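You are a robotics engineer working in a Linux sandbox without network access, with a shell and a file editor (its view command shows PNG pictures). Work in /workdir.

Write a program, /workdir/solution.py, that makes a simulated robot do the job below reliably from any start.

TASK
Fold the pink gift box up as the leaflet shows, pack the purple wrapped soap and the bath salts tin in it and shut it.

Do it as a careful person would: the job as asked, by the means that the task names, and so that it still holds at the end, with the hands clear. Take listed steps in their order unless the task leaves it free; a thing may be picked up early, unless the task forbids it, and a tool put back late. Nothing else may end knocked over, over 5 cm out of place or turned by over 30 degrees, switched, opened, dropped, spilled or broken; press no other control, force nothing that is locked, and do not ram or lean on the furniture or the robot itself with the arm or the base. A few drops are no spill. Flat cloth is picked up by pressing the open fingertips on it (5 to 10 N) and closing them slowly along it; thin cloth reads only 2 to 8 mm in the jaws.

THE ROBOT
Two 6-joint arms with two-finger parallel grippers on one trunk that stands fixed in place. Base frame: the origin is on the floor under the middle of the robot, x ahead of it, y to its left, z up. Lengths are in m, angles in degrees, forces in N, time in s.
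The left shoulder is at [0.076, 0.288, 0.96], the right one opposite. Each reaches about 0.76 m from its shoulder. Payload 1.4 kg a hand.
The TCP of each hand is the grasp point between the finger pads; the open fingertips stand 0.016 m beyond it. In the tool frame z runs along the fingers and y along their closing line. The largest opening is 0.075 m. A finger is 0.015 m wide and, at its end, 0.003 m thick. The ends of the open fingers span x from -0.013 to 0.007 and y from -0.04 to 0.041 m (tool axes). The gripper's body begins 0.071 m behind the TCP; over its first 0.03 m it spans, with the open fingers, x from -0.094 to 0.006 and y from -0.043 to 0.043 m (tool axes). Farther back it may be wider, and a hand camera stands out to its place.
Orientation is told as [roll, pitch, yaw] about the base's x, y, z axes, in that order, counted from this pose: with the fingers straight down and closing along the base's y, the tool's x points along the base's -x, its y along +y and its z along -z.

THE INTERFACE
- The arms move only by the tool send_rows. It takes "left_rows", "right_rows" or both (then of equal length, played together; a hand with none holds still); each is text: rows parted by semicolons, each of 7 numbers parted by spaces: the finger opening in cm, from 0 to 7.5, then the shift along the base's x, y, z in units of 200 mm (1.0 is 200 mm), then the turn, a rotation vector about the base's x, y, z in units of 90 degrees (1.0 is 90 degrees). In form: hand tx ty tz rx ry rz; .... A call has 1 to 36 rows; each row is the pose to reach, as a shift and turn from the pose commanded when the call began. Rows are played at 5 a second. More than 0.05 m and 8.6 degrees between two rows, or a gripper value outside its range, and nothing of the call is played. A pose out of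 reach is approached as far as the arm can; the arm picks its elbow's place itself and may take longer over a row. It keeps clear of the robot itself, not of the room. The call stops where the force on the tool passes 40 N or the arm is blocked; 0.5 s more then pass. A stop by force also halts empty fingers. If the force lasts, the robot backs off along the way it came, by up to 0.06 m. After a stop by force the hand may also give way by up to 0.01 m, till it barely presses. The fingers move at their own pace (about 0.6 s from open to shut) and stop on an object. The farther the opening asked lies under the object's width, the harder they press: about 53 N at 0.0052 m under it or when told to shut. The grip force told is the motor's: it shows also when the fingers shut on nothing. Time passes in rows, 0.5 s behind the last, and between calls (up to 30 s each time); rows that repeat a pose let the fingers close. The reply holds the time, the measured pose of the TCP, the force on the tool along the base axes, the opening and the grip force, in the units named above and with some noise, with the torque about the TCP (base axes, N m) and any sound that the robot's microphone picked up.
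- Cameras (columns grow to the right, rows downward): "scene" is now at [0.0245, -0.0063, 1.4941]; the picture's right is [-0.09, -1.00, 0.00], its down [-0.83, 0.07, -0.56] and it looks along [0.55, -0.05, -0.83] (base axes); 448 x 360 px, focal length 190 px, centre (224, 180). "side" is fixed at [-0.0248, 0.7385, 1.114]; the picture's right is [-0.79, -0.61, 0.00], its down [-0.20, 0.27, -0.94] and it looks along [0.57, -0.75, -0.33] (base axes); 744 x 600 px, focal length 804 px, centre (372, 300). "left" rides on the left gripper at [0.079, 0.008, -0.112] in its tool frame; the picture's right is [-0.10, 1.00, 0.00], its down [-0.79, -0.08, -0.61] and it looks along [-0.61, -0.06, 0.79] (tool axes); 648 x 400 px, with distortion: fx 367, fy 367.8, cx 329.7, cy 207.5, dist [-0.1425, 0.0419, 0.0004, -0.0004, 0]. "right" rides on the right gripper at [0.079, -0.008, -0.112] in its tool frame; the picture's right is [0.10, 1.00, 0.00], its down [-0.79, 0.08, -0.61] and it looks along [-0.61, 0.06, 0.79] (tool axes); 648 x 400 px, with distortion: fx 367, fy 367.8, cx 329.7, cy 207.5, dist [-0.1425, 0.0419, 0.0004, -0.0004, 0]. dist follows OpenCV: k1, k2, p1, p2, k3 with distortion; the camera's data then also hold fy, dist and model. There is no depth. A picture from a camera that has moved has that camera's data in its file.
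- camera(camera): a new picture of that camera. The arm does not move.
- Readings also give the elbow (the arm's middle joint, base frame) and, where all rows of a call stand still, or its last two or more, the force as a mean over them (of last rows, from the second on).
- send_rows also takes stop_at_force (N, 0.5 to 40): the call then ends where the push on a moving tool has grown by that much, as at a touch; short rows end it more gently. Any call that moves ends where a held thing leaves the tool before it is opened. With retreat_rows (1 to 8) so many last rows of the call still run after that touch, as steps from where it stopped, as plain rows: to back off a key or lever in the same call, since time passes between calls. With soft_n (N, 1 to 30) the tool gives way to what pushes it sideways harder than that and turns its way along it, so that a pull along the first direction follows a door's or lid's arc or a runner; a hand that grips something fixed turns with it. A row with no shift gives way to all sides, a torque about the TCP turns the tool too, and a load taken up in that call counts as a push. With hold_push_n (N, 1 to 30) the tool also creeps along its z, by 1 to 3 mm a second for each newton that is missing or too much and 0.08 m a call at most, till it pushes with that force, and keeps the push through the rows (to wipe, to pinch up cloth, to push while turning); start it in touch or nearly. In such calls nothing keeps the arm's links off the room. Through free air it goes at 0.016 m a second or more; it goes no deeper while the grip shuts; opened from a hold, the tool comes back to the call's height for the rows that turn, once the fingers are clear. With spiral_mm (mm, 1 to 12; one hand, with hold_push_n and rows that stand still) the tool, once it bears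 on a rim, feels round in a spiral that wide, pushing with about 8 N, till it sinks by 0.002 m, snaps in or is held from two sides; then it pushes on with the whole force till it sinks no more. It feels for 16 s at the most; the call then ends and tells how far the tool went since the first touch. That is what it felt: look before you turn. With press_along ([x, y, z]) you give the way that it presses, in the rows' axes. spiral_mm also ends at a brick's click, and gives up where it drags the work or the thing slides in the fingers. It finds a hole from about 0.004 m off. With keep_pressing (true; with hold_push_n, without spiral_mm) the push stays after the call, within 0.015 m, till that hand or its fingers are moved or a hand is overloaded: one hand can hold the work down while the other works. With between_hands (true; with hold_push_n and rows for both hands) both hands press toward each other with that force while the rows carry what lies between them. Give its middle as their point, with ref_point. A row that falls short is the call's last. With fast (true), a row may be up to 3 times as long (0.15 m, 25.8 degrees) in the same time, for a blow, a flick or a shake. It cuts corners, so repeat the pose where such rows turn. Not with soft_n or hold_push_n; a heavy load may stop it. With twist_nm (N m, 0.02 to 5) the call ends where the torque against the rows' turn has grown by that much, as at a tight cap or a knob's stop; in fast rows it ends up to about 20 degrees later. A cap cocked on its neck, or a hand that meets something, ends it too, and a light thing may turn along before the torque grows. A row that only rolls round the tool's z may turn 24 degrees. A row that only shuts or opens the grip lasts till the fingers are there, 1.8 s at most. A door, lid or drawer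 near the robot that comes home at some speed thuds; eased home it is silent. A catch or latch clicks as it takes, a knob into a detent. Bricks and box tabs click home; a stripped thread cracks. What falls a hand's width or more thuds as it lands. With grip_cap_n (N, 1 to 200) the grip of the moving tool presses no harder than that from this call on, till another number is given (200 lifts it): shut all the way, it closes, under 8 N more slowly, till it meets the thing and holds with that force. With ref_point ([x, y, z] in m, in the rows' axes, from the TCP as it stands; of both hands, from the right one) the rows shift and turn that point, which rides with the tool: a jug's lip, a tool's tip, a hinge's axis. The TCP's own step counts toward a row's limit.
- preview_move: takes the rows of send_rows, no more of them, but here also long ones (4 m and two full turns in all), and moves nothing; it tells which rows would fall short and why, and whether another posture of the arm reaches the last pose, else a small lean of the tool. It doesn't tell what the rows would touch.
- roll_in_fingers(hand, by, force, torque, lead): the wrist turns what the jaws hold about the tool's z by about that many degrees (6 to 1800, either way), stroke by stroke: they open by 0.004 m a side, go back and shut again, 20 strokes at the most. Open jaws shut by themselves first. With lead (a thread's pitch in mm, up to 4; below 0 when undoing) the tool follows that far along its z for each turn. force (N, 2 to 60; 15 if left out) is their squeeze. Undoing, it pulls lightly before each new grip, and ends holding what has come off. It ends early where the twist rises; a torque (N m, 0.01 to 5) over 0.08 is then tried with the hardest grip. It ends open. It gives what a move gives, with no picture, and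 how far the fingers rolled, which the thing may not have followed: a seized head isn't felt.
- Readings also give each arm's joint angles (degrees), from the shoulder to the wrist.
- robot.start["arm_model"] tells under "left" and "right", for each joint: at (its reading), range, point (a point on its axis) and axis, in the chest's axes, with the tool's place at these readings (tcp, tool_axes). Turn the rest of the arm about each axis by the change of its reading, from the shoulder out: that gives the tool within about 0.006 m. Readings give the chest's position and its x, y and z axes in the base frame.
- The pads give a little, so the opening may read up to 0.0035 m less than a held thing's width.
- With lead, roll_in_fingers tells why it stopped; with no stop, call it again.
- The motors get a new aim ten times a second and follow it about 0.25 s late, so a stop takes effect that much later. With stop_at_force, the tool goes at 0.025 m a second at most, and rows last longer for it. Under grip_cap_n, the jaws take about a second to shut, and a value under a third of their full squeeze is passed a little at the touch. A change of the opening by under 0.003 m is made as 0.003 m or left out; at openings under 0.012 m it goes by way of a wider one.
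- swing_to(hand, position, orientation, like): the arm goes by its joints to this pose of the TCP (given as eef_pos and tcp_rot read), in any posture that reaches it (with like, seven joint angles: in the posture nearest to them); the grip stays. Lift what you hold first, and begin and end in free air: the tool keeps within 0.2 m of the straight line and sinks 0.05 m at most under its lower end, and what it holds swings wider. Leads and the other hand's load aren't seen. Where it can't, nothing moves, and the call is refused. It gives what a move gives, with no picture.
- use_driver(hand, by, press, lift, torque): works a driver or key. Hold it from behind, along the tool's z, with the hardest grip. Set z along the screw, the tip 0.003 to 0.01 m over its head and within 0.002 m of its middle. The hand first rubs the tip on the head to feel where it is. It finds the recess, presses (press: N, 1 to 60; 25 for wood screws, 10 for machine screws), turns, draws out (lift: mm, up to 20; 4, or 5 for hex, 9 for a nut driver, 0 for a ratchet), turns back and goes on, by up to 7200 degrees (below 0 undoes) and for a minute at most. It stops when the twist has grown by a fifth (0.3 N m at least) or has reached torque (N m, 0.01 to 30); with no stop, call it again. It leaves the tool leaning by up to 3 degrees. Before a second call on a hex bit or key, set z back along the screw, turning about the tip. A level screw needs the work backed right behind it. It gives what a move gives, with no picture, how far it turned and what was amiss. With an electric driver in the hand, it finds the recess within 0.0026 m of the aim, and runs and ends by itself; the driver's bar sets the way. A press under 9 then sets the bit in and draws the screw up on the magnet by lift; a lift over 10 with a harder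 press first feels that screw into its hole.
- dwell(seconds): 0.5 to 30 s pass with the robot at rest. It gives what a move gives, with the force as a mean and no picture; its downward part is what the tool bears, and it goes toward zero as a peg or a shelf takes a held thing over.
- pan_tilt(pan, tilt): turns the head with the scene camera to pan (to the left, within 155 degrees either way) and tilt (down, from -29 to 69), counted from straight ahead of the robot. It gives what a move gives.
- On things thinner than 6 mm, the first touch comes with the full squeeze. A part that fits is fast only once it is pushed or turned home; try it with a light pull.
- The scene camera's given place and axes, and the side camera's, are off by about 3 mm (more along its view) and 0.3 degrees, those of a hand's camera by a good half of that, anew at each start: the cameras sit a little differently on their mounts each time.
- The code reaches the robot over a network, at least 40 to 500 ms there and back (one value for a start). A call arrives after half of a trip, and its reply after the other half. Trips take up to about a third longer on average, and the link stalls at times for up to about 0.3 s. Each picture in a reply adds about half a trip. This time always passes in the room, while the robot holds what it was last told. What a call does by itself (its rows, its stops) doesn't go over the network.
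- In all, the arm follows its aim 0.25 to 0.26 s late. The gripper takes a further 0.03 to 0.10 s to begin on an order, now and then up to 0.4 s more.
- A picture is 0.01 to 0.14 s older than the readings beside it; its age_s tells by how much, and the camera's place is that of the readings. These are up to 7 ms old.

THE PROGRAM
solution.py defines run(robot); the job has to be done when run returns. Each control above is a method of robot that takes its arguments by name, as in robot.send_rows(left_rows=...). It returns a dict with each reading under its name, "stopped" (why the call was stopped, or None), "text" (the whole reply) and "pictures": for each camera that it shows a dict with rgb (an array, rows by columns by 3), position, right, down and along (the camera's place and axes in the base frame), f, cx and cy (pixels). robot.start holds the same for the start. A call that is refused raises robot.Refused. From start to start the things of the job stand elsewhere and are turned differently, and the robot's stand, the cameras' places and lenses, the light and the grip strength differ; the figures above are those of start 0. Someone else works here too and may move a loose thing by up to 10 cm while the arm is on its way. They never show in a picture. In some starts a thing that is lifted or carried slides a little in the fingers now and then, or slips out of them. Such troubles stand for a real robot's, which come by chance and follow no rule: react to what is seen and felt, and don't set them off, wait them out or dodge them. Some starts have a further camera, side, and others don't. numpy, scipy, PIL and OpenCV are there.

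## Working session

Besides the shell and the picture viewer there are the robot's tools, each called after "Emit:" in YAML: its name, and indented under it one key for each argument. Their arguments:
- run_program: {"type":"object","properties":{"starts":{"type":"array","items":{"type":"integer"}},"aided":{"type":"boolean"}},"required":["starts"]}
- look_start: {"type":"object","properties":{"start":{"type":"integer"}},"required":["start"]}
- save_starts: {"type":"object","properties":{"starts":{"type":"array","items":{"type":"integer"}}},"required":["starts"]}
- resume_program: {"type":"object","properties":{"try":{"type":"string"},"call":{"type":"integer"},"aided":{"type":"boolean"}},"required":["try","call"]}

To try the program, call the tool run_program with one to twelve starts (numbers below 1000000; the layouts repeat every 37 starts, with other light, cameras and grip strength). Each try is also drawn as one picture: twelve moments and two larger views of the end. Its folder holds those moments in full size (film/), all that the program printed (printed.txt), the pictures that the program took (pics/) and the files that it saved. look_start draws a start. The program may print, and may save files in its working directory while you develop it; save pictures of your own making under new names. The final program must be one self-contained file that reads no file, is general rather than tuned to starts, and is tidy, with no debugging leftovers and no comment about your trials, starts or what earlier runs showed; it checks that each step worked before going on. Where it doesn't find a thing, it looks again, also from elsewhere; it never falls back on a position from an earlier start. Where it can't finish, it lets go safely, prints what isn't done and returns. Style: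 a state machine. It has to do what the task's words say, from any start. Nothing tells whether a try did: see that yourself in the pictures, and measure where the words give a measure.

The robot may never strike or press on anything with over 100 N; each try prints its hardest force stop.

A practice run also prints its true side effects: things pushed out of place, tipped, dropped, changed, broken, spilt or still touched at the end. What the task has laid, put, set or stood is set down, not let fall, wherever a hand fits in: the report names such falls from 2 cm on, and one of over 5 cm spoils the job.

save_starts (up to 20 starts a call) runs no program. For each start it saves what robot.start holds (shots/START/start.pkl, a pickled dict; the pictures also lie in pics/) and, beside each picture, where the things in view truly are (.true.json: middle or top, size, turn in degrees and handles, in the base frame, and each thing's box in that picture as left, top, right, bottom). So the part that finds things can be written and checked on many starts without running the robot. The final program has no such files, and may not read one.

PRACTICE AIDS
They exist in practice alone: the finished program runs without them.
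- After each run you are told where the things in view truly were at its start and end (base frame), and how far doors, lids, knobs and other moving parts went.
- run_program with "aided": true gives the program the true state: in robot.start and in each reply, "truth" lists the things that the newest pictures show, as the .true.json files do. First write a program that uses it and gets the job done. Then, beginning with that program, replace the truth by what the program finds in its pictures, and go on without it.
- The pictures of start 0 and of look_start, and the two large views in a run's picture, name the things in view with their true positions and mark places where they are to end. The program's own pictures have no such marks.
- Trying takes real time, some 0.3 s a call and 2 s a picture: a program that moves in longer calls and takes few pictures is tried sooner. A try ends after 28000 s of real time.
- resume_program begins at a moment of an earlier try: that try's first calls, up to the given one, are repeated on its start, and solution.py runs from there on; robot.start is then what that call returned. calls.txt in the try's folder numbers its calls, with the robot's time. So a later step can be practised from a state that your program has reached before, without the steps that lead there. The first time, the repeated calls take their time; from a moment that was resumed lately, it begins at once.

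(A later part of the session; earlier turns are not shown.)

```bash
cd /workdir/dev; cat ops.py
```

```text
SIDES = ('left side', 'right side')
def back_off(T, d): return T @ frame(p=(0, 0, -d / 1000))
def product(**k):
    return [dict(zip(k, v)) for v in itertools.product(*k.values())]
import itertools
def pluck_pose(H, L, d, y, flip, tau, a, w=None, z=0):
    e = (L - 1.5j) * np.exp(1j * np.radians(a)) + d - 1.5j; w = abs(e) if w is None else w
    return hand(H, 90 + np.degrees(np.angle(e)), tau, flip, (-d, y, 1.5 + z), TIP + [0, flip * w / 2000, 0]), w
class Ops(Planner):
    def setup(s, edge, leaflet, tray):
        s.edge = edge; s.table = slab(np.eye(4), (edge, -1, 0.66), (1.2, 1, TABLE))
        s.things = [slab(np.eye(4), (leaflet, -0.15, TABLE), (leaflet + 0.2, 0.25, 0.98)), slab(flat(*tray, TABLE), (-0.095, -0.07, 0), (0.095, 0.07, 0.025))]
    def Hs(s, name, B=None, **a): return hinge(s.B if B is None else B, name, {**s.A, **a})
    def others(s, skip, B=None): return panel_slabs(s.B if B is None else B, s.A, skip)
    def plucks(s, name, L, ys, B=None, tops=(55, 45, 35)):
        H = s.Hs(name, B); d = min(18, 69 - L); opts = product(h=HANDS, flip=(1, -1), tau=(-30, -15, 0, 15, 30), y=ys, top=tops)
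        for o in opts:
            p = lambda a, z=0: pluck_pose(H, L, d, o['y'], o['flip'], o['tau'], a, z=z)[0]
            o.update(poses=[p(0, 40), p(0), p(o['top'] / 2), p(o['top'])], cost=abs(o['tau']) / 100 + (max(tops) - o['top']) / 30 + abs(o['y']) / 500, H=H, L=L, d=d)
        return s.rank(opts, 0.07, s.others(family(name) | {PANELS[name][0]}, B))
    def pluck(s, o, cap=11, down=18, under=8):
        h, flip, W = o['h'], o['flip'], o['L'] + o['d'] + 5
        pose = lambda a, w=None, z=0: pluck_pose(o['H'], o['L'], o['d'], o['y'], flip, o['tau'], a, w, z)
        tips = lambda: [s.at_now(h, o['H'], TIP + [0, m * flip * s.last[h + '_grip_width'] / 2, 0]).round(1) for m in (1, -1)]
        s.transit(h, pose(0, W, 40)[0], W / 1000); s.go(h, pose(0, W, 8)[0], hold=1); s.settle(h, n=2)
        s.at[h] = TIP + [0, flip * 0.012, 0]
        s.go(h, pose(0, W)[0], dict(push=-down * EZ), step=0.004); P('down', *tips())
        T, w = pose(0)
        s.go(h, dict(T=T, grip=(w - under) / 1000), hold=5, grip_cap_n=cap); P('squeeze', *tips(), s.last[h + '_grip_force'])
        s.at[h] = TIP + [0, flip * w / 2000, 0]
        s.go(h, *[dict(T=pose(a)[0], grip=(pose(a)[1] - under) / 1000) for a in np.arange(5, o['top'] + 1, 5)], step=0.02, astep=8, hold=2)
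        P('lift', *tips(), s.last[h + '_grip_force'], s.look('lift'))
        T, w = pose(o['top'] * 0.6, W)
        s.go(h, dict(T=T, grip=W / 1000), dict(push=0 * EZ), hold=1, grip_cap_n=200); s.go(h, frame(p=EZ * 0.05) @ s.aim[h]); P('free', s.look())
    def swings(s, name, L, ys, top, B=None, taus=range(-45, 46, 15), grip=20):
        H = s.Hs(name, B); a0 = s.A.get(name, 0); opts = product(h=HANDS, flip=(1, -1), tau=taus, y=ys, more=(10, 30) if a0 > 50 else (30, 40), last=(110, 122, 134))
        for o in opts:
            phi = min(max(a0 + o['more'], 50), o['last']); p = lambda a, at=None: hand(H, a, o['tau'], o['flip'], polar(L - grip, a if at is None else at, o['y']))
            o.update(poses=[back_off(p(phi, a0), 45), p(phi, a0), *map(p, np.linspace(phi, o['last'], 3))], cost=abs(o['tau']) / 150 + abs(o['y']) / 500 + (phi - a0) / 150 + (134 - o['last']) / 60, H=H, L=L, phi=phi, a0=a0, rg=L - grip)
        return s.rank(opts, 0.025, s.others(family(name) | {PANELS[name][0]}, B))
    def take(s, o):
        assert o['room'] > -0.3
        h, H, a0, phi, flip, L = (o[k] for k in ('h', 'H', 'a0', 'phi', 'flip', 'L')); rg = o['rg']; s.at[h] = TIP
        pose = lambda a, w: hand(H, phi, o['tau'], flip, polar(rg, a, o['y'], 1.5), TIP + [0, flip * w / 2, 0])
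        need = lambda a: ((L - rg) * np.sin(np.radians(phi - a)) + 3) / 1000
        T = pose(a0, need(a0)); s.transit(h, back_off(T, 50), need(a0) + 0.028); s.go(h, T, step=0.012)
        s.go(h, dict(grip=need(a0) + 0.002), hold=1)
        s.go(h, *[dict(T=pose(a, need(a)), grip=need(a) if a < phi else 0.0) for a in np.linspace(a0, phi, 4)[1:]], step=0.004, hold=3)
        s.G = inv(H @ bend(phi)) @ pose(phi, 0.003)
        if s.last['stopped']: s.go(h, dict(T=pose(phi, 0.003), grip=0.0), step=0.004, hold=3)
    def holds(s, names=SIDES, B=None, upright=False, tilt=None):
        opts = product(name=names, h=HANDS, flip=(1, -1), tau=(-40, -20, 0, 20, 40), y=(-30, -10, 10, 30))
        for o in opts:
            a = s.A[o['name']]; phi = 89 if upright else a; T, U = (hand(s.Hs(o['name'], B), phi, o['tau'], o['flip'], polar(30, at, o['y'])) for at in (a, phi))
            K = s.Hs(tilt[0], B) if tilt else np.eye(4)
            o.update(poses=[back_off(T, 45), T, K @ bend(-tilt[1] if tilt else 0) @ inv(K) @ U, U], cost=abs(o['tau']) / 200)
        return s.rank(opts, 0.03, s.others(SIDES, B))
    def grab(s, o, w=0.03):
        h = o['h']; s.at[h] = TIP; s.transit(h, o['poses'][0], w); s.go(h, o['poses'][1], step=0.012, hold=1); s.settle(h, 0.001, 1); s.go(h, dict(grip=0.0), hold=3)
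    def rolls(s, name, r, y, top, B=None):
        """Grasps from along the crease."""
        H = s.Hs(name, B); a0 = s.A.get(name, 0); up = np.sign(H[2, 1]); opts = product(h=HANDS, flip=(1, -1), tau=(60, 75, 90, 100), top=(top,))
        for o in opts:
            p = lambda a: hand(H, a, up * o['tau'], o['flip'], polar(r, a, up * y))
            o.update(poses=[back_off(p(a0), 40), *map(p, np.linspace(a0, o['top'], 6))], cost=abs(o['tau'] - 85) / 100 + (top - o['top']) / 100, H=H, G=inv(H @ bend(a0)) @ p(a0))
        return s.rank(opts, 0.02, s.others(family(name) | {PANELS[name][0]}, B))
    def fronts(s, B=None):
        H = s.Hs('front wall', B); opts = product(h=HANDS, flip=(1, -1), tau=(-30, -15, 0, 15, 30), y=(-30, 0, 30))
        for o in opts:
            o.update(H=H); o.update(poses=[front_pose(o, *k[:4]) for k in FRONT[::3] + FRONT[-1:]], cost=abs(o['tau']) / 100 + abs(o['y']) / 300)
        return s.rank(opts, 0.04, s.others(family('front wall') | {'base', 'left front ear', 'right front ear'}, B))
    def fits(s, B):
        P = np.vstack([place(B @ folded(k, s.A), np.c_[np.vstack([v[3], (v[3] + np.roll(v[3], 1, 0)) / 2]), np.zeros(2 * len(v[3]))] / 1000) for k, v in PANELS.items()])
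        return min(slab_gap(b, P).min() for b in s.things + [TRUNK]) > 0.012 and P[:4, 0].min() > s.edge - 0.01
    def carriers(s, goal):
        opts = product(name=[n for n in SIDES if s.A.get(n, 0) > 60], h=HANDS, flip=(1, -1), tau=range(-40, 41, 20), y=(0,))
        for o in opts:
            a = s.A[o['name']]; T, U = (hand(s.Hs(o['name'], B), a, o['tau'], o['flip'], polar(30, a, o['y'])) for B in (s.B, goal))
            o.update(poses=[back_off(T, 45), T, U, back_off(U, 45)], cost=abs(o['tau']) / 150 + abs(o['y']) / 300)
        return s.rank(opts, 0.03)
    def arrange(s, rate, good=0.8):
        """Moves the box to a place where rate(pose) is good."""
        best = (rate(s.B) + 0.15, None, None); yaw = np.arctan2(s.B[1, 0], s.B[0, 0])
        goals = [flat(x, y, yaw + np.radians(a)) for x in np.arange(0.32, 0.51, 0.045) for y in np.arange(-0.05, 0.26, 0.05) for a in range(-60, 61, 15)]
        far = lambda B: np.linalg.norm(gap(B, s.B) * [1, 1, 1, 0.2, 0.2, 0.2])
        for B in sorted(goals, key=far):
            if best[0] >= good: break
            if not s.fits(B): continue
            score = rate(B)
            if score > best[0]:
                o = s.carriers(B)[0]
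                if o['room'] > 0.3: best = (score, B, o)
        score, B, o = best
        if B is not None:
            P('== arrange', round(score, 2), B[:2, 3].round(3), np.degrees(np.arctan2(B[1, 0], B[0, 0])).round(), brief(o))
            s.park(OTHER[o['h']]); s.grab(o); s.carry(o['h'], B); s.drop(o['h']); s.rebox()
    def strokes(s, name, L, ys, top, B=None, leans=(42, 35, 28)):
        H = s.Hs(name, B); a0 = s.A.get(name, 0); d = min(52, 67.5 - L * np.cos(np.radians(a0))); opts = product(h=HANDS, flip=(1, -1), tau=(-30, -15, 0, 15, 30), y=ys, lean=leans)
        for o in opts:
            o.update(H=H, L=L, d=d, a0=a0, top=top); o['path'] = path = stroke_path(L, d, a0, top, o['lean']); o['top'] = path[-1][0]
            o.update(poses=[pinned(o, *path[0][1:], 30 + L * np.sin(np.radians(a0)))] + [pinned(o, *path[i][1:]) for i in (0, len(path) // 2, -1)], cost=abs(o['tau']) / 100 + (top - o['top']) / 25 + (o['lean'] != 35) / 20 + abs(o['y']) / 500)
        return s.rank(opts, 0.07, s.others(family(name) | {PANELS[name][0]}, B))
    def stroke(s, o, cap=12, down=18, wait=0, trace=False):
        assert o['room'] > 0
        h, flip, path = o['h'], o['flip'], o['path']; W = min(74.5, path[0][2] + 7); lean = path[0][1]; clear = 30 + o['L'] * np.sin(np.radians(o['a0']))
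        tips = lambda: [s.at_now(h, o['H'], TIP + [0, m * flip * s.last[h + '_grip_width'] / 2, 0]).round(1) for m in (1, -1)]
        s.transit(h, pinned(o, lean, W, clear), W / 1000); s.go(h, pinned(o, lean, W, 8), hold=1, step=0.015); s.settle(h, n=2)
        s.at[h] = TIP + [0, flip * 0.012, 0]
        s.go(h, pinned(o, lean, W), dict(push=-down * EZ), step=0.004); P('down', *tips())
        under = 8 if o['top'] < 96 else 0
        s.go(h, dict(T=pinned(o, lean, path[0][2]), grip=(path[0][2] - under) / 1000), hold=4, grip_cap_n=cap if o['top'] < 96 else 200); P('squeeze', *tips(), s.last[h + '_grip_force'])
        for part in np.array_split(np.array(path[1:]), 4 if trace else 1):
            s.at[h] = TIP + [0, flip * part[:, 2].mean() / 2000, 0]
            s.go(h, *[dict(T=pinned(o, l, w), grip=(w - under * (a < 100)) / 1000) for a, l, w in part], step=0.02, astep=8, hold=2)
            P('lift', part[-1].round(1), *tips(), s.last[h + '_grip_width'], s.last[h + '_grip_force'], s.look('lift'))
        if wait: s.call('dwell', seconds=wait)
        l = path[-1][1]; w = path[-1][2]
        s.go(h, *[dict(T=pinned(o, l + (min(l, 12) - l) * t, w + (74 - w) * t), grip=(w + (74 - w) * t) / 1000) for t in np.linspace(0, 1, 9)[1:]], dict(push=0 * EZ), hold=1, grip_cap_n=200)
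        s.go(h, frame(p=EZ * 0.06) @ s.aim[h]); P('free', s.look())
def front_pose(o, x, z, phi, w):
    """The inner fingertip at (x, z) of the front crease."""
    return hand(o['H'], phi, o['tau'], o['flip'], (x, o['y'], z), TIP + [0, o['flip'] * (w / 2000 + 0.0015), 0])
def _front():
    way = lambda a: np.exp(1j * np.radians(a)); keys = [(135, 40, 55, 0, 0), (115, 14, 55, 0, 0), (88, 8, 55, 0, 0)]
    for a in (15, 30, 45, 60, 75, 90):
        p = (90 - 3j) * way(a); keys.append((p.real, p.imag, 55 + 35 * max(0, a - 30) / 60, 0, 2.2j * way(a)))
    for g, w in ((15, 20), (30, 40), (45, 55), (60, 55), (75, 55), (90, 55), (105, 50), (120, 43), (135, 35), (150, 25), (165, 16), (180, 7)):
        p = 51.1j + 6.7 * way(90 + g / 2) + (36 - 3j) * way(90 + g); F = 5j * way(90 + g)
        keys.append((p.real, p.imag, 90, w, F if g < 100 else 1j * F.imag))
    return keys
FRONT = _front()
def pinned(o, lean, w, z=0):
    """The hand with one fingertip on the parent panel, o['d'] behind the crease."""
    return hand(o['H'], 90 + lean, o['tau'], o['flip'], (-o['d'], o['y'], 1.5 + z), TIP + [0, o['flip'] * w / 2000, 0])
def stroke_path(L, d, a0, top, most):
    """Flap angle, hand lean and opening along a stroke. The flap's edge sticks to the pad until it stands upright."""
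    corner = lambda a: (L - 1.5j) * np.exp(1j * np.radians(a)) + d - 1.5j
    first = -np.degrees(np.arcsin(3 / 72)); bite = (corner(a0) * np.exp(-1j * np.radians(first))).imag; path = []
    sticking = lambda a: np.degrees(np.angle(corner(a)) - np.arcsin(min(1, bite / abs(corner(a)))))
    slides = sticking(90) < 25
    if not slides: top = min(top, 95, 24 if a0 < 3 else 95); top = max(a for a in np.arange(a0, top + 1) if sticking(a) <= most)
    for a in np.linspace(a0, top, int((top - a0) / 5) + 2):
        lean = max(sticking(min(a, 90)), min(most, a - 80)) if slides else sticking(a)
        w = (corner(a) * np.exp(-1j * np.radians(lean))).real
        if a > 90 + lean: w = (d * np.sin(np.radians(a)) + 1.5 + 1.5 * np.cos(np.radians(a))) / np.sin(np.radians(a - lean))
        if a > 100 and (corner(a) * np.exp(-1j * np.radians(lean))).real < 7: break
        path.append((a, lean, w))
    return path
def with_holder(b, works, names, w, **k):
    def plan(B):
        ws = works(B)
        return b.pair(b.holds(names, B, **k), ws, w) if ws[0]['room'] > 0.3 else (-9, None, None)
    b.arrange(lambda B: plan(B)[0], 1.6); sc, a, o = plan(b.B); P('== pair', round(sc, 2), brief(a), brief(o))
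    return a, o
def fold_flap(b, n, L, ys, top=137, wait=15):
    for i in range(8):
        o = b.strokes(n, L, ys, top)[0]; P('== stroke', brief(o)); b.park(OTHER[o['h']])
        b.stroke(o, wait=wait * (o['top'] > top - 6), trace=o['top'] > 140); b.rebox(); guess(b, n, (o['top'] - 12) * 0.58)
        if o['top'] > top - 6: break
def brief(o): return {k: (round(float(v), 2) if isinstance(v, float) else v) for k, v in o.items() if k not in ('poses', 'path', 'H', 'G', 'L', 'd', 'cost')} if o else None
DRY = __name__ == 'builtins'
def guess(b, name, a):
    if DRY: b.A[name] = a
def begin(robot, B=None):
    b = Ops(robot, DQ0); b.B = flat(0.4622, 0.098, np.radians(-13.6)); b.A = {}; b.setup(0.30, 0.68, (0.513, -0.254, np.radians(6)))
    if DRY and not os.environ.get('FROM'): b.look = lambda *a: ''; b.rebox = lambda: None
    for h in HANDS: b.sync(h, HOME[h])
    b.rebox()
    if DRY: b.look = lambda *a: ''; b.rebox = lambda: None
    return b
import os

def run(robot):
    try: work(robot)
    finally: pickle.dump(LOG, open('log.pkl', 'wb'))
MOUNT = {h: frame(np.array([[-0.10 * m, 1, 0], [-0.79, -0.08 * m, -0.61], [-0.61, -0.06 * m, 0.79]]).T, (0.079, 0.008 * m, -0.112)) for h, m in zip(HANDS, (1, -1))}
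def peek(b, point, azimuths, elevations, dists, hands=HANDS, label='peek'):
    """Hand camera aimed at a point (box frame, mm), standing toward the azimuth (box frame)."""
    opts = product(h=hands, az=azimuths, el=elevations, dist=dists, roll=range(0, 360, 30), up=(0, 15))
    for o in opts:
        a, e = np.radians([o['az'], o['el']]); z = -b.B[:3, :3] @ [np.cos(a) * np.cos(e), np.sin(a) * np.cos(e), np.sin(e)]; x = unit(np.cross(z, EZ))
        C = frame(np.array([x, np.cross(z, x), z]).T @ turn(EZ * np.radians(o['roll'])) @ turn(-EX * np.radians(o['up'])), apply(b.B, np.array(point) / 1000) - z * o['dist'])
        M = MOUNT[o['h']].copy(); u, _, vt = np.linalg.svd(M[:3, :3]); M[:3, :3] = u @ vt
        o.update(poses=[C @ inv(M)], cost=o['dist'] * 3 + o['el'] / 200)
    for h in hands:
        mine = [o for o in opts if o['h'] == h]
        for o, q in zip(mine, b.quality(h, [o['poses'][0] for o in mine], 0.075, panel_slabs(b.B, b.A), True)): o['score'] = min(q, 1) - o['cost'] - 5 * (q < 0.5)
    o = max(opts, key=lambda o: o['score']); P('peek', brief(o)); b.park(OTHER[o['h']]); b.transit(o['h'], o['poses'][0], 0.075); b.shoot(o['h'], label)
WINGS = ('left lid wing', 'right lid wing')
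def presses(b, spots, B=None):
    B = b.B if B is None else B; opts = product(h=HANDS, spot=spots, yaw=range(0, 360, 45), lean=((0, 0), (0, -20), (20, -10), (-20, -10)))
    for o in opts:
        T = tool(B, (*o['spot'], 1.5), o['yaw'], o['lean']); o.update(poses=[back_off(T, 75), back_off(T, 35), T], cost=np.hypot(*o['lean']) / 200)
    return b.rank(opts, 0.0, b.others({'base'}, B))
def press(b, o, f=15):
    h = o['h']; b.at[h] = TIP; b.transit(h, o['poses'][0], 0.0); b.go(h, back_off(o['poses'][-1], 8), step=0.02); b.go(h, o['poses'][-1], dict(push=-f * EZ), step=0.004)
def unpress(b, o): b.go(o['h'], dict(push=0 * EZ), o['poses'][0], step=0.02)
def lifts(b, B=None):
    B = b.B if B is None else B; opts = product(name=WINGS, h=HANDS, flip=(1, -1), lean=(60, 45, 30), phi=(60, 75))
    for o in opts:
        H = b.Hs(o['name'], B); back = np.sign(H[:3, 1] @ B[:3, 1]); a0 = b.A[o['name']]; K = b.Hs('back wall', B)
        o.update(H=H, a0=a0, L=43.4, rg=24, y=-5 * back, tau=o['lean'] * back); p = lambda a: hand(H, o['phi'], o['tau'], o['flip'], polar(24, a, o['y']))
        o.update(poses=[back_off(p(a0), 45), p(a0), *[K @ bend(a) @ inv(K) @ p(o['phi']) for a in (0, 30, 60, 92)]], cost=(o['phi'] - a0) / 200 + abs(o['lean'] - 45) / 200)
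    return b.rank(opts, 0.025, b.others(family('back wall'), B))
FINGER = np.array([(-71, -94, 8, 29), (-65, -90, 8, 27), (-52, -60, 8, 23), (-40, -38, 8, 19), (-30, -28, 7.5, 16), (-20, -20, 7, 13), (-10, -15, 6.5, 10), (0, -11, 6, 7), (8, -8, 5.5, 5), (16, -5, 5, 3)]).T / 1000
def hand_gap(Q, w):
    x, y, z = Q[..., 0], np.abs(Q[..., 1]), Q[..., 2]; m = np.maximum; x0, x1, t = (np.interp(z, FINGER[0], f) for f in FINGER[1:])
    fingers = m(m((x0 - x) * np.interp(z, (-0.05, -0.02), (0.5, 0.9)), x - x1), m(m(w / 2 - y, y - np.minimum(w / 2 + t, 0.05)), m(z - 0.016, -0.075 - z)))
    body = m(m(np.abs(x + 0.044) - 0.05, y - 0.044), np.abs(z + 0.083) - 0.012)
    motor = m(np.hypot(x + 0.044, y) - 0.03, np.abs(z + 0.145) - 0.052)
    camera = m(m(np.abs(x - 0.082) - 0.02, y - 0.022), np.abs(z + 0.122) - 0.02)
    return np.minimum(np.minimum(fingers, body), np.minimum(motor, camera))
def rim(name, step=9):
    p = np.array(PANELS[name][3], float)
    pts = np.vstack([np.linspace(a, b, int(np.hypot(*(b - a)) / step) + 2)[1:] for a, b in zip(p, np.roll(p, -1, 0))]); return np.c_[pts, np.zeros(len(pts))] / 1000
RIM = {k: rim(k) for k in PANELS}
def box_room(T, w, B, A, touch=(), skip=()):
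    names = [k for k in PANELS if k not in skip]; F = {k: B @ folded(k, A) for k in names}
    Pn = np.vstack([apply(F[k], RIM[k]) for k in names]); soft = np.concatenate([[k in touch] * len(RIM[k]) for k in names])
    Q = (Pn - T[:, None, :3, 3]) @ T[:, :3, :3]
    need = lambda z, soft: np.where(soft, np.interp(z, (-0.06, -0.015, 0.0), (0.005, -0.002, -0.008)), np.interp(z, (-0.06, 0), (0.007, 0.002)))
    room = ((hand_gap(Q, w) - 0.0015 - need(Q[..., 2], soft)) / 0.006).min(1)
    H = hand_points(w); W = place(T, H)
    for k in names:
        if 'wing' not in k: v = PANELS[k][3]; room = np.minimum(room, ((slab_gap(slab(F[k], np.r_[np.min(v, 0), -1.5] / 1000, np.r_[np.max(v, 0), 1.5] / 1000), W) - need(H[:, 2], k in touch)) / 0.006).min(1))
    return room
POSTURES = [(lean, turn(np.radians(lean) * np.array([-np.sin(az), np.cos(az), 0])) @ turn(EZ * roll) @ DOWN) for lean in (0, 14, 28, 40, 52) for az in np.arange(16 if lean else 1) * np.pi / 8 for roll in np.arange(12) * np.pi / 6]
def spot(B, A, name, x, y, off=0): return apply(B @ folded(name, A), np.array([x, y, -4.5 - off]) / 1000)
def pushes(b, keys, B, touch, hands=HANDS, spins=None, keep=40, skip=()):
    """keys: (angles, tip). spins: per key rotation vector of the hand."""
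    out = []; lean = np.array([p[0] for p in POSTURES]); R0 = np.array([p[1] for p in POSTURES])
    for h in hands:
        for spin in spins or [np.zeros((len(keys), 3))]:
            T = np.tile(np.eye(4), (len(keys), len(R0), 1, 1))
            for i, (A, p) in enumerate(keys): T[i, :, :3, :3] = turn(spin[i]) @ R0; T[i, :, :3, 3] = p - T[i, :, :3, :3] @ TIP
            room = np.min([b.real[h].margin(t) for t in T], 0) / 10; ok = np.flatnonzero(room > 0)
            for i, (A, p) in enumerate(keys):
                if len(ok): room[ok] = np.minimum(room[ok], b.quality(h, T[i, ok], 0.0)); ok = ok[room[ok] > 0]
                if len(ok): room[ok] = np.minimum(room[ok], box_room(T[i, ok], 0.0, B, {**b.A, **A}, touch, skip)); ok = ok[room[ok] > 0]
            out += [dict(h=h, poses=list(T[:, j]), lean=lean[j], room=room[j], score=min(room[j], 1) + 0.05 * min(room[j], 3) - lean[j] / 300) for j in ok]
    return sorted(out, key=lambda o: -o['score']) or [dict(h='left', room=-1, score=-9)]
def servo(b, goals, tol=0.002, n=6, gain=0.1, most=8):
    """Corrects the pushes until the tips are at their aims."""
    for i in range(n):
        e = {h: apply(b.aim[h], TIP) - apply(b.true(h), TIP) for h in goals}
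        if max(np.linalg.norm(v) for v in e.values()) < tol: break
        b.move({h: [dict(push=np.clip(b.push[h] + 1000 * gain * e[h], -most, most))] for h in goals}, quiet=True)
def flap_keys(b, B):
    a0 = b.A.get('lid flap', 30); As = [{'back wall': 66 * t, 'lid': 46 * t, 'lid flap': a0 + 6 * (t > 0)} for t in np.linspace(0, 1, 6)]
    p0 = apply(B, np.array([0, 255.6 + 42.4 * np.cos(np.radians(a0)) - 12, 5]) / 1000); d = B[:3, 1] * 0.03
    return [({}, p0 + d + EZ * 0.05), ({}, p0 + d), ({}, p0)] + [(A, spot(B, A, 'lid flap', 0, 255.6 + 20)) for A in As[1:]]
def wall_keys(b, B, x):
    a0, l0 = b.A['back wall'], b.A.get('lid', 0); As = [{'back wall': a, 'lid': l0 + 8 * (a - a0) / 50} for a in np.linspace(a0, 91, 5)]; p = spot(B, As[0], 'lid', x, 137, 10)
    return [({}, p + B[:3, 0] * np.sign(x) * 0.06 + EZ * 0.02), ({}, p)] + [(A, spot(B, A, 'lid', x, 137)) for A in As]
def front_holds(b, B):
    opts = product(h=HANDS, flip=(1, -1), tau=(-40, -20, 0, 20, 40), y=(-40, 0, 40))
    for o in opts:
        T = hand(b.Hs('front wall', B), 90, o['tau'], o['flip'], (-3.3, o['y'], 25)); o.update(poses=[back_off(T, 50), T], cost=abs(o['tau']) / 200)
    return b.rank(opts, 0.03, b.others(family('front wall') | {'left front ear', 'right front ear'}, B))
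```

```bash
cd /workdir/dev; for e in e25 e26 e28 e29 e34 dry flatfit t5 sheet; do echo "#### $e"; cat $e.py; done
```

```text
#### e25
def work(robot):
    b = begin(robot)
    a, o = with_holder(b, b.fronts, ['right side'], 0.055, upright=True, tilt=('back wall', 10)); h, g = o['h'], a['h']; T = a['poses'][-1]
    b.park(h); b.grab(a); b.go(g, dict(T=T, push=-2 * EZ), step=0.005); P('held', b.look('held')); B0, T0 = b.B, b.true(g)
    b.transit(h, front_pose(o, 150, 60, 55, 0), 0.0)
    K = b.Hs('back wall'); b.go(g, K @ bend(-10) @ inv(K) @ T, astep=3, hold=1); P('tilted', b.look())
    b.at[h] = TIP
    def follow():
        M = b.true(g) @ inv(T0) @ B0; o['H'] = b.Hs('front wall', flat(M[0, 3], M[1, 3], np.arctan2(M[1, 0], M[0, 0]))); P('follow', fm(apply(inv(B0), M[:3, 3]) * 1000))
    row = lambda x, z, phi, w, F: dict(T=front_pose(o, x, z, phi, w), grip=w / 1000, push=o['H'][:3, :3] @ [np.real(F), 0, np.imag(F)])
    tip = lambda: b.at_now(h, o['H'], TIP + [0, o['flip'] * (b.last[h + '_grip_width'] / 2 + 0.0015), 0]).round(1)
    b.go(h, *[row(*k) for k in FRONT[:3]], step=0.012); P('under', tip(), b.look())
    b.go(g, T, dict(push=-10 * EZ), astep=3); P('flat', b.look()); follow()
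    for i, j in ((3, 9), (9, 12), (12, 15)):
        b.go(h, *[row(*k) for k in FRONT[i:j]], step=0.008, hold=1); P(j, np.round(FRONT[j - 1][:2]), tip(), b.look(f'k{j}'), b.wrench(h))
    follow(); down = 6
    for x, z, phi, w, F in FRONT[15:19]:
        for i in range(6):
            b.go(h, row(x, z, phi, min(55, w + 8), -1j * down), step=0.008, hold=1); P(np.round((x, z)), down, tip(), b.look(), b.wrench(h))
            if tip()[2] < z + 4: break
            down += 3
        b.look('k')
    b.go(h, row(-10, 16, 90, 7, -1j * down), step=0.004); P('in', tip(), b.look('in'), b.wrench(h))
    b.go(h, dict(grip=0.0, push=0 * EZ), hold=4); P('shut', tip(), b.look('shut'), b.wrench(h)); b.call('dwell', seconds=2)
    b.drop(h, 0.03); P('free', b.look('free')); b.drop(g); b.rebox(); b.look('end')
#### e26
def work(robot):
    b = begin(robot); H = b.Hs('front wall')
    opts = product(h=HANDS, flip=(1, -1), tau=(-30, -15, 0, 15, 30), y=(-20, 0, 20))
    for o in opts:
        p = lambda z: hand(H, 90, o['tau'], o['flip'], (-5, o['y'], z)); o.update(poses=[p(90), p(60), p(54)], cost=abs(o['tau']) / 100 + abs(o['y']) / 300)
    o = b.rank(opts, 0.0)[0]; P(brief(o)); h = o['h']
    b.transit(h, o['poses'][0], 0.0); b.go(h, o['poses'][1], hold=1); b.settle(h); b.go(h, o['poses'][2], step=0.003)
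    for f in (5, 10, 15, 20, 26):
        b.go(h, dict(push=-f * EZ), hold=2); P(f, b.at_now(h, H, TIP).round(1), b.look(str(f)), b.wrench(h))
    b.go(h, dict(push=0 * EZ), o['poses'][0]); P(b.look('free')); b.park(h); b.call('dwell', seconds=10); P(b.look('end'))
#### e28
def fine(b): b.shoot('side'); return ' '.join(f"{k}={b.truth[k]['now']:.1f}" for k in ('front wall', 'wall top', 'inner wall', 'left side', 'right side'))
def work(robot):
    b = begin(robot); H = b.Hs('front wall')
    opts = product(h=HANDS, flip=(1, -1), tau=(-30, -15, 0, 15, 30), y=(-20, 0, 20))
    for o in opts:
        p = lambda z: hand(H, 90, o['tau'], o['flip'], (-4, o['y'], z)); o.update(poses=[p(90), p(60), p(12)], cost=abs(o['tau']) / 100 + abs(o['y']) / 300)
    o = b.rank(opts, 0.03)[0]; P(brief(o)); h = o['h']
    b.transit(h, o['poses'][0], 0.03); b.go(h, o['poses'][1], o['poses'][2], hold=1, step=0.012); b.settle(h)
    for f in (4, 7, 10, 15, 25, 60):
        b.go(h, dict(grip=0.0), hold=10, grip_cap_n=f); P(f, b.at_now(h, H, TIP).round(1), fine(b), b.wrench(h), b.last[h + '_grip_force'])
        b.go(h, dict(push=-10 * EZ), hold=2); P('  down', b.at_now(h, H, TIP).round(1), fine(b), b.wrench(h))
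        b.go(h, dict(push=0 * EZ), dict(grip=0.02), hold=3); P('  open', fine(b))
    b.go(h, o['poses'][0]); P(b.look('free'))
#### e29
def fine(b): b.shoot('side'); return ' '.join(f"{k}={b.truth[k]['now']:.1f}" for k in ('front wall', 'wall top', 'inner wall', 'left side', 'right side'))
def work(robot):
    b = begin(robot); H = b.Hs('front wall')
    opts = product(h=HANDS, flip=(1, -1), tau=(-30, -15, 0, 15, 30), y=(-20, 0, 20))
    for o in opts:
        p = lambda z: hand(H, 90, o['tau'], o['flip'], (-5, o['y'], z)); o.update(poses=[p(90), p(60), p(54)], cost=abs(o['tau']) / 100 + abs(o['y']) / 300)
    o = b.rank(opts, 0.0)[0]; P(brief(o)); h = o['h']
    b.transit(h, o['poses'][0], 0.0); b.go(h, o['poses'][1], hold=1); b.settle(h); b.go(h, o['poses'][2], step=0.003)
    for f in (5, 10, 15, 20, 26):
        b.go(h, dict(push=-f * EZ), hold=2); P(f, b.at_now(h, H, TIP).round(1), fine(b), b.wrench(h))
    b.go(h, dict(push=0 * EZ), o['poses'][0]); P(fine(b)); b.park(h); b.call('dwell', seconds=10); P(fine(b))
#### e34
def work(robot):
    b = begin(robot)
    for n, top in (('left lid wing', 168), ('right lid wing', 160)): fold_flap(b, n, 43.4, (-15, 0, 15), top)
    b.call('dwell', seconds=30); b.rebox()
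#### dry
import sys, pickle, os, numpy as np
src = open('/workdir/solution.py').read()
os.makedirs('/tmp/dry', exist_ok=True); os.chdir('/tmp/dry')
g = {}; exec(compile(src, 'solution.py', 'exec'), g)
import json
class Fake:
    def __init__(s, start):
        s.start = dict(start); s.st = {k: v for k, v in start.items() if k not in ('pictures',)}; s.pics = start['pictures']
        s.ch = {h: g['Chain'](g['ARM_MODEL'][h], np.array([0, 0, 0.96])) for h in g['HANDS']}
        s.T = {h: g['frame'](g['from_rpy'](start[h + '_tcp_rot']), start[h + '_eef_pos']) for h in g['HANDS']}
        s.q = {h: np.radians(start[h + '_joint angles'])[s.ch[h].used] for h in g['HANDS']}
        s.rows = 0
    def put(s, h, T):
        s.q[h], e = s.ch[h].ik(T, s.q[h]); s.T[h] = T
        s.st[h + '_eef_pos'] = T[:3, 3].tolist(); s.st[h + '_tcp_rot'] = g['to_rpy'](T[:3, :3]).tolist(); s.st[h + '_joint angles'] = np.insert(np.degrees(s.q[h]), 2, 0).tolist()
    def reply(s): return {**s.st, 'stopped': None, 'text': ''}
    def send_rows(s, left_rows=None, right_rows=None, **k):
        for h, rows in (('left', left_rows), ('right', right_rows)):
            if not rows: continue
            A = s.T[h]; Q = []
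            for r in rows.split(';'):
                v = np.array(r.split(), float); T = g['frame'](g['turn'](v[4:] * np.pi / 2) @ A[:3, :3], A[:3, 3] + v[1:4] * 0.2)
                d = g['gap'](T, s.T[h])
                if np.linalg.norm(d[:3]) > 0.05 or np.degrees(np.linalg.norm(d[3:])) > 8.6: g['P']('ROW TOO LONG', h, d)
                s.put(h, T); s.st[h + '_grip_width'] = v[0] / 100; s.rows += 1; Q.append(np.degrees(s.q[h]))
            if '-q' in sys.argv: g['P']('   q', h, Q[-1].round(0))
        return s.reply()
    def swing_to(s, hand, position, orientation, **k): s.put(hand, g['frame'](g['from_rpy'](orientation), position)); return s.reply()
    def dwell(s, **k): return s.reply()
    def pan_tilt(s, **k): return s.reply()
    def camera(s, camera): return dict(pictures={camera: s.pics[camera]}, text='', truth=s.st['truth'])
st = pickle.load(open('/workdir/shots/0/start.pkl', 'rb'))
tr = {}
for c in ('scene', 'side', 'left'):
    d = json.load(open(f'/workdir/shots/0/pics/000_{c}.true.json'))
    for t in (d if isinstance(d, list) else d['things']): tr[t['name']] = t
st['truth'] = list(tr.values())
if os.environ.get('FROM'):
    run, n = os.environ['FROM'].split(':'); log = pickle.load(open(f'/workdir/runs/{run}/log.pkl', 'rb'))
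    for name, k, r, cmd in log[:int(n)]:
        for t in r.get('truth', []): tr[t['name']] = t
        if 'left_eef_pos' in r: st.update({a: b for a, b in r.items() if a not in ('pic', 'state')})
    st['truth'] = list(tr.values())
f = Fake(st); g['run'](f); g['OUT'].close()
for l in open('out.txt'):
    if '-v' in sys.argv or 'UNREACH' in l or 'TOO LONG' in l or l.startswith('   q') or l.startswith('=='): print(l.rstrip()[:200])
print('rows', f.rows)
#### flatfit
HALF = np.array([(0,-177.5),(28,-177.5),(28.5,-180),(60.5,-180),(61,-177.5),(76,-177.5),(78,-129.3),(78.5,-122.6),(81.5,-122.6),(81.5,-68.2),
  (84.3,-68.2),(84.3,-126.5),(121,-126.5),(131.3,-106.5),(131.3,-68.2),(132.7,-68.2),(132.7,68.2),(131.3,68.2),(131.3,106),(121,126.5),(84.3,126.5),(84.3,68.2),
  (81,68.2),(81,122.7),(77.1,122.7),(77.1,128.5),(86,131),(96,140),(105,151),(113,163),(120.5,176),(120.5,233),(77.1,248),(77.1,255.6),(72,255.6),(61,298),(0,298)]) / 1000
SLOT = np.array([(26.5,-66.5),(26.5,-61.5),(62.5,-61.5),(62.5,-66.5)]) / 1000
def edge_points(half=None, slot=None, step=0.005):
    half = HALF if half is None else half; slot = SLOT if slot is None else slot
    segs = list(zip(half[:-1], half[1:])) + list(zip(slot, np.roll(slot, -1, 0)))
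    P, N, I = [], [], []
    for i, (a, b) in enumerate(segs):
        L = np.linalg.norm(b - a)
        if L < 0.008: continue
        d = (b - a) / L
        for t in np.linspace(0.003, L - 0.003, max(2, int(L / step))):
            for m in (1, -1):
                p = a + d * t
                P.append([m * p[0], p[1], 0.0015]); N.append([m * d[1], -d[0], 0]); I.append(i)
    return np.array(P), np.array(N), np.array(I)
EP, EN, EI = edge_points()
def find_edges(pic, img, uv, n, reach):
    t = np.arange(-reach - 3, reach + 3.01, 0.5)
    tan = n[:, ::-1] * [1, -1]
    prof = sum(pic.sample(img, uv[:, None] + k * tan[:, None] + t[None, :, None] * n[:, None]) for k in (-1, 0, 1)) / 3
    g = prof[:, :-2] - prof[:, 2:]
    inner = np.minimum(prof[:, :-8], prof[:, 1:-7])
    g = g[:, 5:-5]; inner = inner[:, :g.shape[1]]; tt = t[6:-6]
    level = np.percentile(prof[:, 0], 70)
    sc = np.minimum(g / level, 0.25 + 0.1 * g / level) * np.clip((inner / level - 0.55) / 0.2, 0, 1) * np.exp(-0.5 * (tt / (0.9 * reach)) ** 2)
    j = np.clip(sc.argmax(1), 1, len(tt) - 2); r = np.arange(len(j))
    for _ in range(2):
        j = np.clip(j + (g[r, j + 1] > g[r, j]).astype(int) - (g[r, j - 1] > g[r, j]), 1, len(tt) - 2)
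    a, b, c = g[r, j - 1], g[r, j], g[r, j + 1]
    off = tt[j] + 0.5 * np.clip(0.5 * (a - c) / np.minimum(a - 2 * b + c, -1e-6), -1, 1)
    return off, sc[r, j] > 0.04
def fit_flat(pic, C, reaches=(24, 16, 10, 6, 4, 3, 3), prior=(0.02, 0.1)):
    """C: blank in camera's frame."""
    img = cv2.GaussianBlur(pic.rgb[..., 2].astype(np.float32), (0, 0), 0.7)
    C0 = C.copy()
    for reach in reaches:
        P = apply(C, EP); uv = pic.project(P)
        tan = pic.project(apply(C, EP + 1e-3 * np.cross(EZ, EN))) - uv
        n = tan[:, ::-1] * [1, -1]; n /= np.linalg.norm(n, axis=1)[:, None] + 1e-12
        n *= np.sign(np.sum(n * (pic.project(apply(C, EP + 1e-3 * EN)) - uv), 1))[:, None]
        vis = pic.inside(uv, 4) & (P[:, 2] > 0.03)
        off, ok = find_edges(pic, img, uv[vis], n[vis], reach)
        idx = np.flatnonzero(vis)[ok]; tgt = (uv[vis] + off[:, None] * n[vis])[ok]; n = n[idx]
        for it in range(5):
            P = apply(C, EP[idx]); u = pic.project(P); r = np.sum((tgt - u) * n, 1)
            G = np.stack([np.sum((pic.project(P + 1e-5 * e) - u) * n, 1) / 1e-5 for e in np.eye(3)], 1)
            J = np.c_[G, np.cross(P, G)]
            sig = max(0.4, reach / 6 * (2 if it < 2 else 1))
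            w = 1 / (1 + (r / sig) ** 2) ** (1 if it < 2 else 2) / (sig * 3) ** 2
            D = C @ inv(C0); e0 = np.r_[D[:3, 3], rotvec(D[:3, :3])]
            Lm = np.diag(1 / np.repeat(prior, 3) ** 2)
            H = J.T @ (J * w[:, None]) + Lm
            d = np.linalg.solve(H, J.T @ (w * r) - Lm @ e0)
            C = frame(turn(d[3:]), d[:3]) @ C
    good = np.abs(r) < 1.0
    return C, dict(n=int(good.sum()), of=int(vis.sum()), rms=float(np.sqrt(np.mean(r[good] ** 2))), idx=idx[good], tgt=tgt[good], H=H)
def draw_flat(pic, C, info=None, z=2):
    im = cv2.resize(pic.rgb[..., ::-1], None, fx=z, fy=z, interpolation=cv2.INTER_CUBIC)
    for u in pic.project(apply(C, EP)): cv2.circle(im, tuple(int(x) for x in (u + 0.5) * z), 1, (255, 0, 0), -1)
    if info:
        for u in info['tgt']: cv2.circle(im, tuple(int(x) for x in (u + 0.5) * z), 1, (0, 160, 0), -1)
    return im
#### t5
exec(open('dev/t3.py').read().split('for key,obs')[0]); exec(open('dev/flatfit.py').read())
log=pickle.load(open('runs/012_start0/log.pkl','rb'))
for key,obs in data.items():
    ch=mk(obs[0]['ch']); obs=[o for o in obs if o['n']>100]
    for o in obs: o['q'],_=ch.ik(o['tool'],o['q'])
    Mm=obs[0]['M']
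    def res(x,raw=False):
        out=[]
        for o in obs:
            T=ch.fk(o['q']+x[:6])@frame(turn(x[9:12]),x[6:9])
            Bx=o['B']@frame(turn(x[15:18]),x[12:15])
            out.append(gap(T,Bx@inv(o['C'])@inv(Mm)))
        out=np.array(out)
        if raw: return out
        return np.r_[(out/np.repeat([0.0007,0.003],3)).ravel(),x[:6]/0.05,x[6:9]/0.002,x[9:12]/0.005,x[12:15]/0.02,x[15:18]/0.03]
    x=least_squares(res,np.zeros(18),loss='soft_l1').x; r=res(x,True)
    print(key,'rms',(r[:,:3].std(0)*1000).round(1),np.degrees(r[:,3:].std(0)).round(2),'dq',np.degrees(x[:6]).round(1),'mount',(x[6:9]*1000).round(1),np.degrees(x[9:12]).round(1),'blank',(x[12:15]*1000).round(1),np.degrees(x[15:18]).round(2))
    if key==(0,'left'):
        print(np.degrees([o['q'] for o in obs]).round(0))
        B=obs[0]['B']@frame(turn(x[15:18]),x[12:15])
        for name,k,r,cmd in log:
            if name=='camera' and k['camera']=='left':
                st=r['state']; T=frame(from_rpy(st['left_tcp_rot']),st['left_eef_pos']); q,_=ch.ik(T,np.radians(st['left_joint angles'])[ch.used])
                Tt=ch.fk(q+x[:6])@frame(turn(x[9:12]),x[6:9]); print(apply(inv(B)@Tt,[0,-.03,.016])*1000)
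#### sheet
import sys,glob,cv2,numpy as np
d=sys.argv[1]; cols=int(sys.argv[2]) if len(sys.argv)>2 else 4; sel=sys.argv[3] if len(sys.argv)>3 else ''
fs=sorted(glob.glob(d+'/my_*.jpg'))
if sel:
    if sel[0].isdigit():
        keep=set()
        for p in sel.split(','):
            a=p.split('-'); keep|=set(range(int(a[0]),int(a[-1])+1))
        fs=[f for f in fs if int(f.split('my_')[1][:3]) in keep]
    else: fs=[f for f in fs if sel in f]
W=int(sys.argv[4]) if len(sys.argv)>4 else 1600
w=W//cols; h=int(w*0.66); ims=[]
for f in fs:
    im=cv2.imread(f)
    if 'side' in f:
        lab=im[:28,:300].copy(); im=im[109:].copy(); im[:28,:300]=lab
    im=((im/255.)**0.8*255).astype(np.uint8)
    ims.append(cv2.resize(im,(w,h),interpolation=cv2.INTER_AREA))
while len(ims)%cols: ims.append(ims[0]*0)
cv2.imwrite('/workdir/view/a.png',np.vstack([np.hstack(ims[i:i+cols]) for i in range(0,len(ims),cols)]))
```

```bash
cd /workdir; ls runs/045_start0 runs/045_start0/film | head -40; tail -5 runs/045_start0/out.txt; ls view; python3 dev/sheet.py runs/045_start0 3 | head
```

```text
runs/045_start0:
calls.txt
film
film.png
log.pkl
my_001_side.jpg
my_002_side.jpg
my_003_side.jpg
my_004_side.jpg
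my_005_side.jpg
my_006_side.jpg
my_007_side.jpg
my_008_side.jpg
my_009_side.jpg
my_010_side.jpg
my_011_side.jpg
my_012_side.jpg
my_013_side.jpg
my_014_side.jpg
out.txt
pics
printed.txt
solution.py

runs/045_start0/film:
00_870s.png
01_870s.png
02_872s.png
03_872s.png
04_894s.png
05_935s.png
06_955s.png
07_981s.png
08_1023s.png
09_1023s.png
10_1054s.png
11_1054s.png
lift [135.1  35.   29.1] [-40.5  -2.3  -1.7] [-16.9  -2.2  14.6] 0.0287 0.0 fw=89 iw=89 lbe=80 llw=96 ls=89 lf=31 rbe=71 rfe=90 rlw=122 rs=89 wt=90 | box 1,0,0 12 
lift [160.   35.   16.8] [-38.5  -2.4  -1.5] [-25.   -2.3   8. ] 0.0165 0.0 fw=89 iw=89 lbe=80 llw=96 ls=89 lf=31 rbe=71 rfe=90 rlw=148 rs=89 wt=90 | box 1,0,0 12 
free fw=89 iw=89 lbe=80 llw=96 ls=89 lf=31 rbe=71 rfe=90 rlw=89 rs=89 wt=90 | box 1,0,0 12 
box [ 0.4146  0.0898 11.6635] fw=89 iw=89 lbe=80 llw=96 ls=89 lf=31 rbe=71 rfe=90 rlw=89 rs=89 wt=90
box [ 0.4146  0.0898 11.6635] fw=89 iw=89 lbe=80 llw=96 ls=89 lf=31 rbe=71 rfe=90 rlw=89 rs=89 wt=90
a.png
b.png
leaflet0.png
lefts.png
scenes.png
sides.png
```

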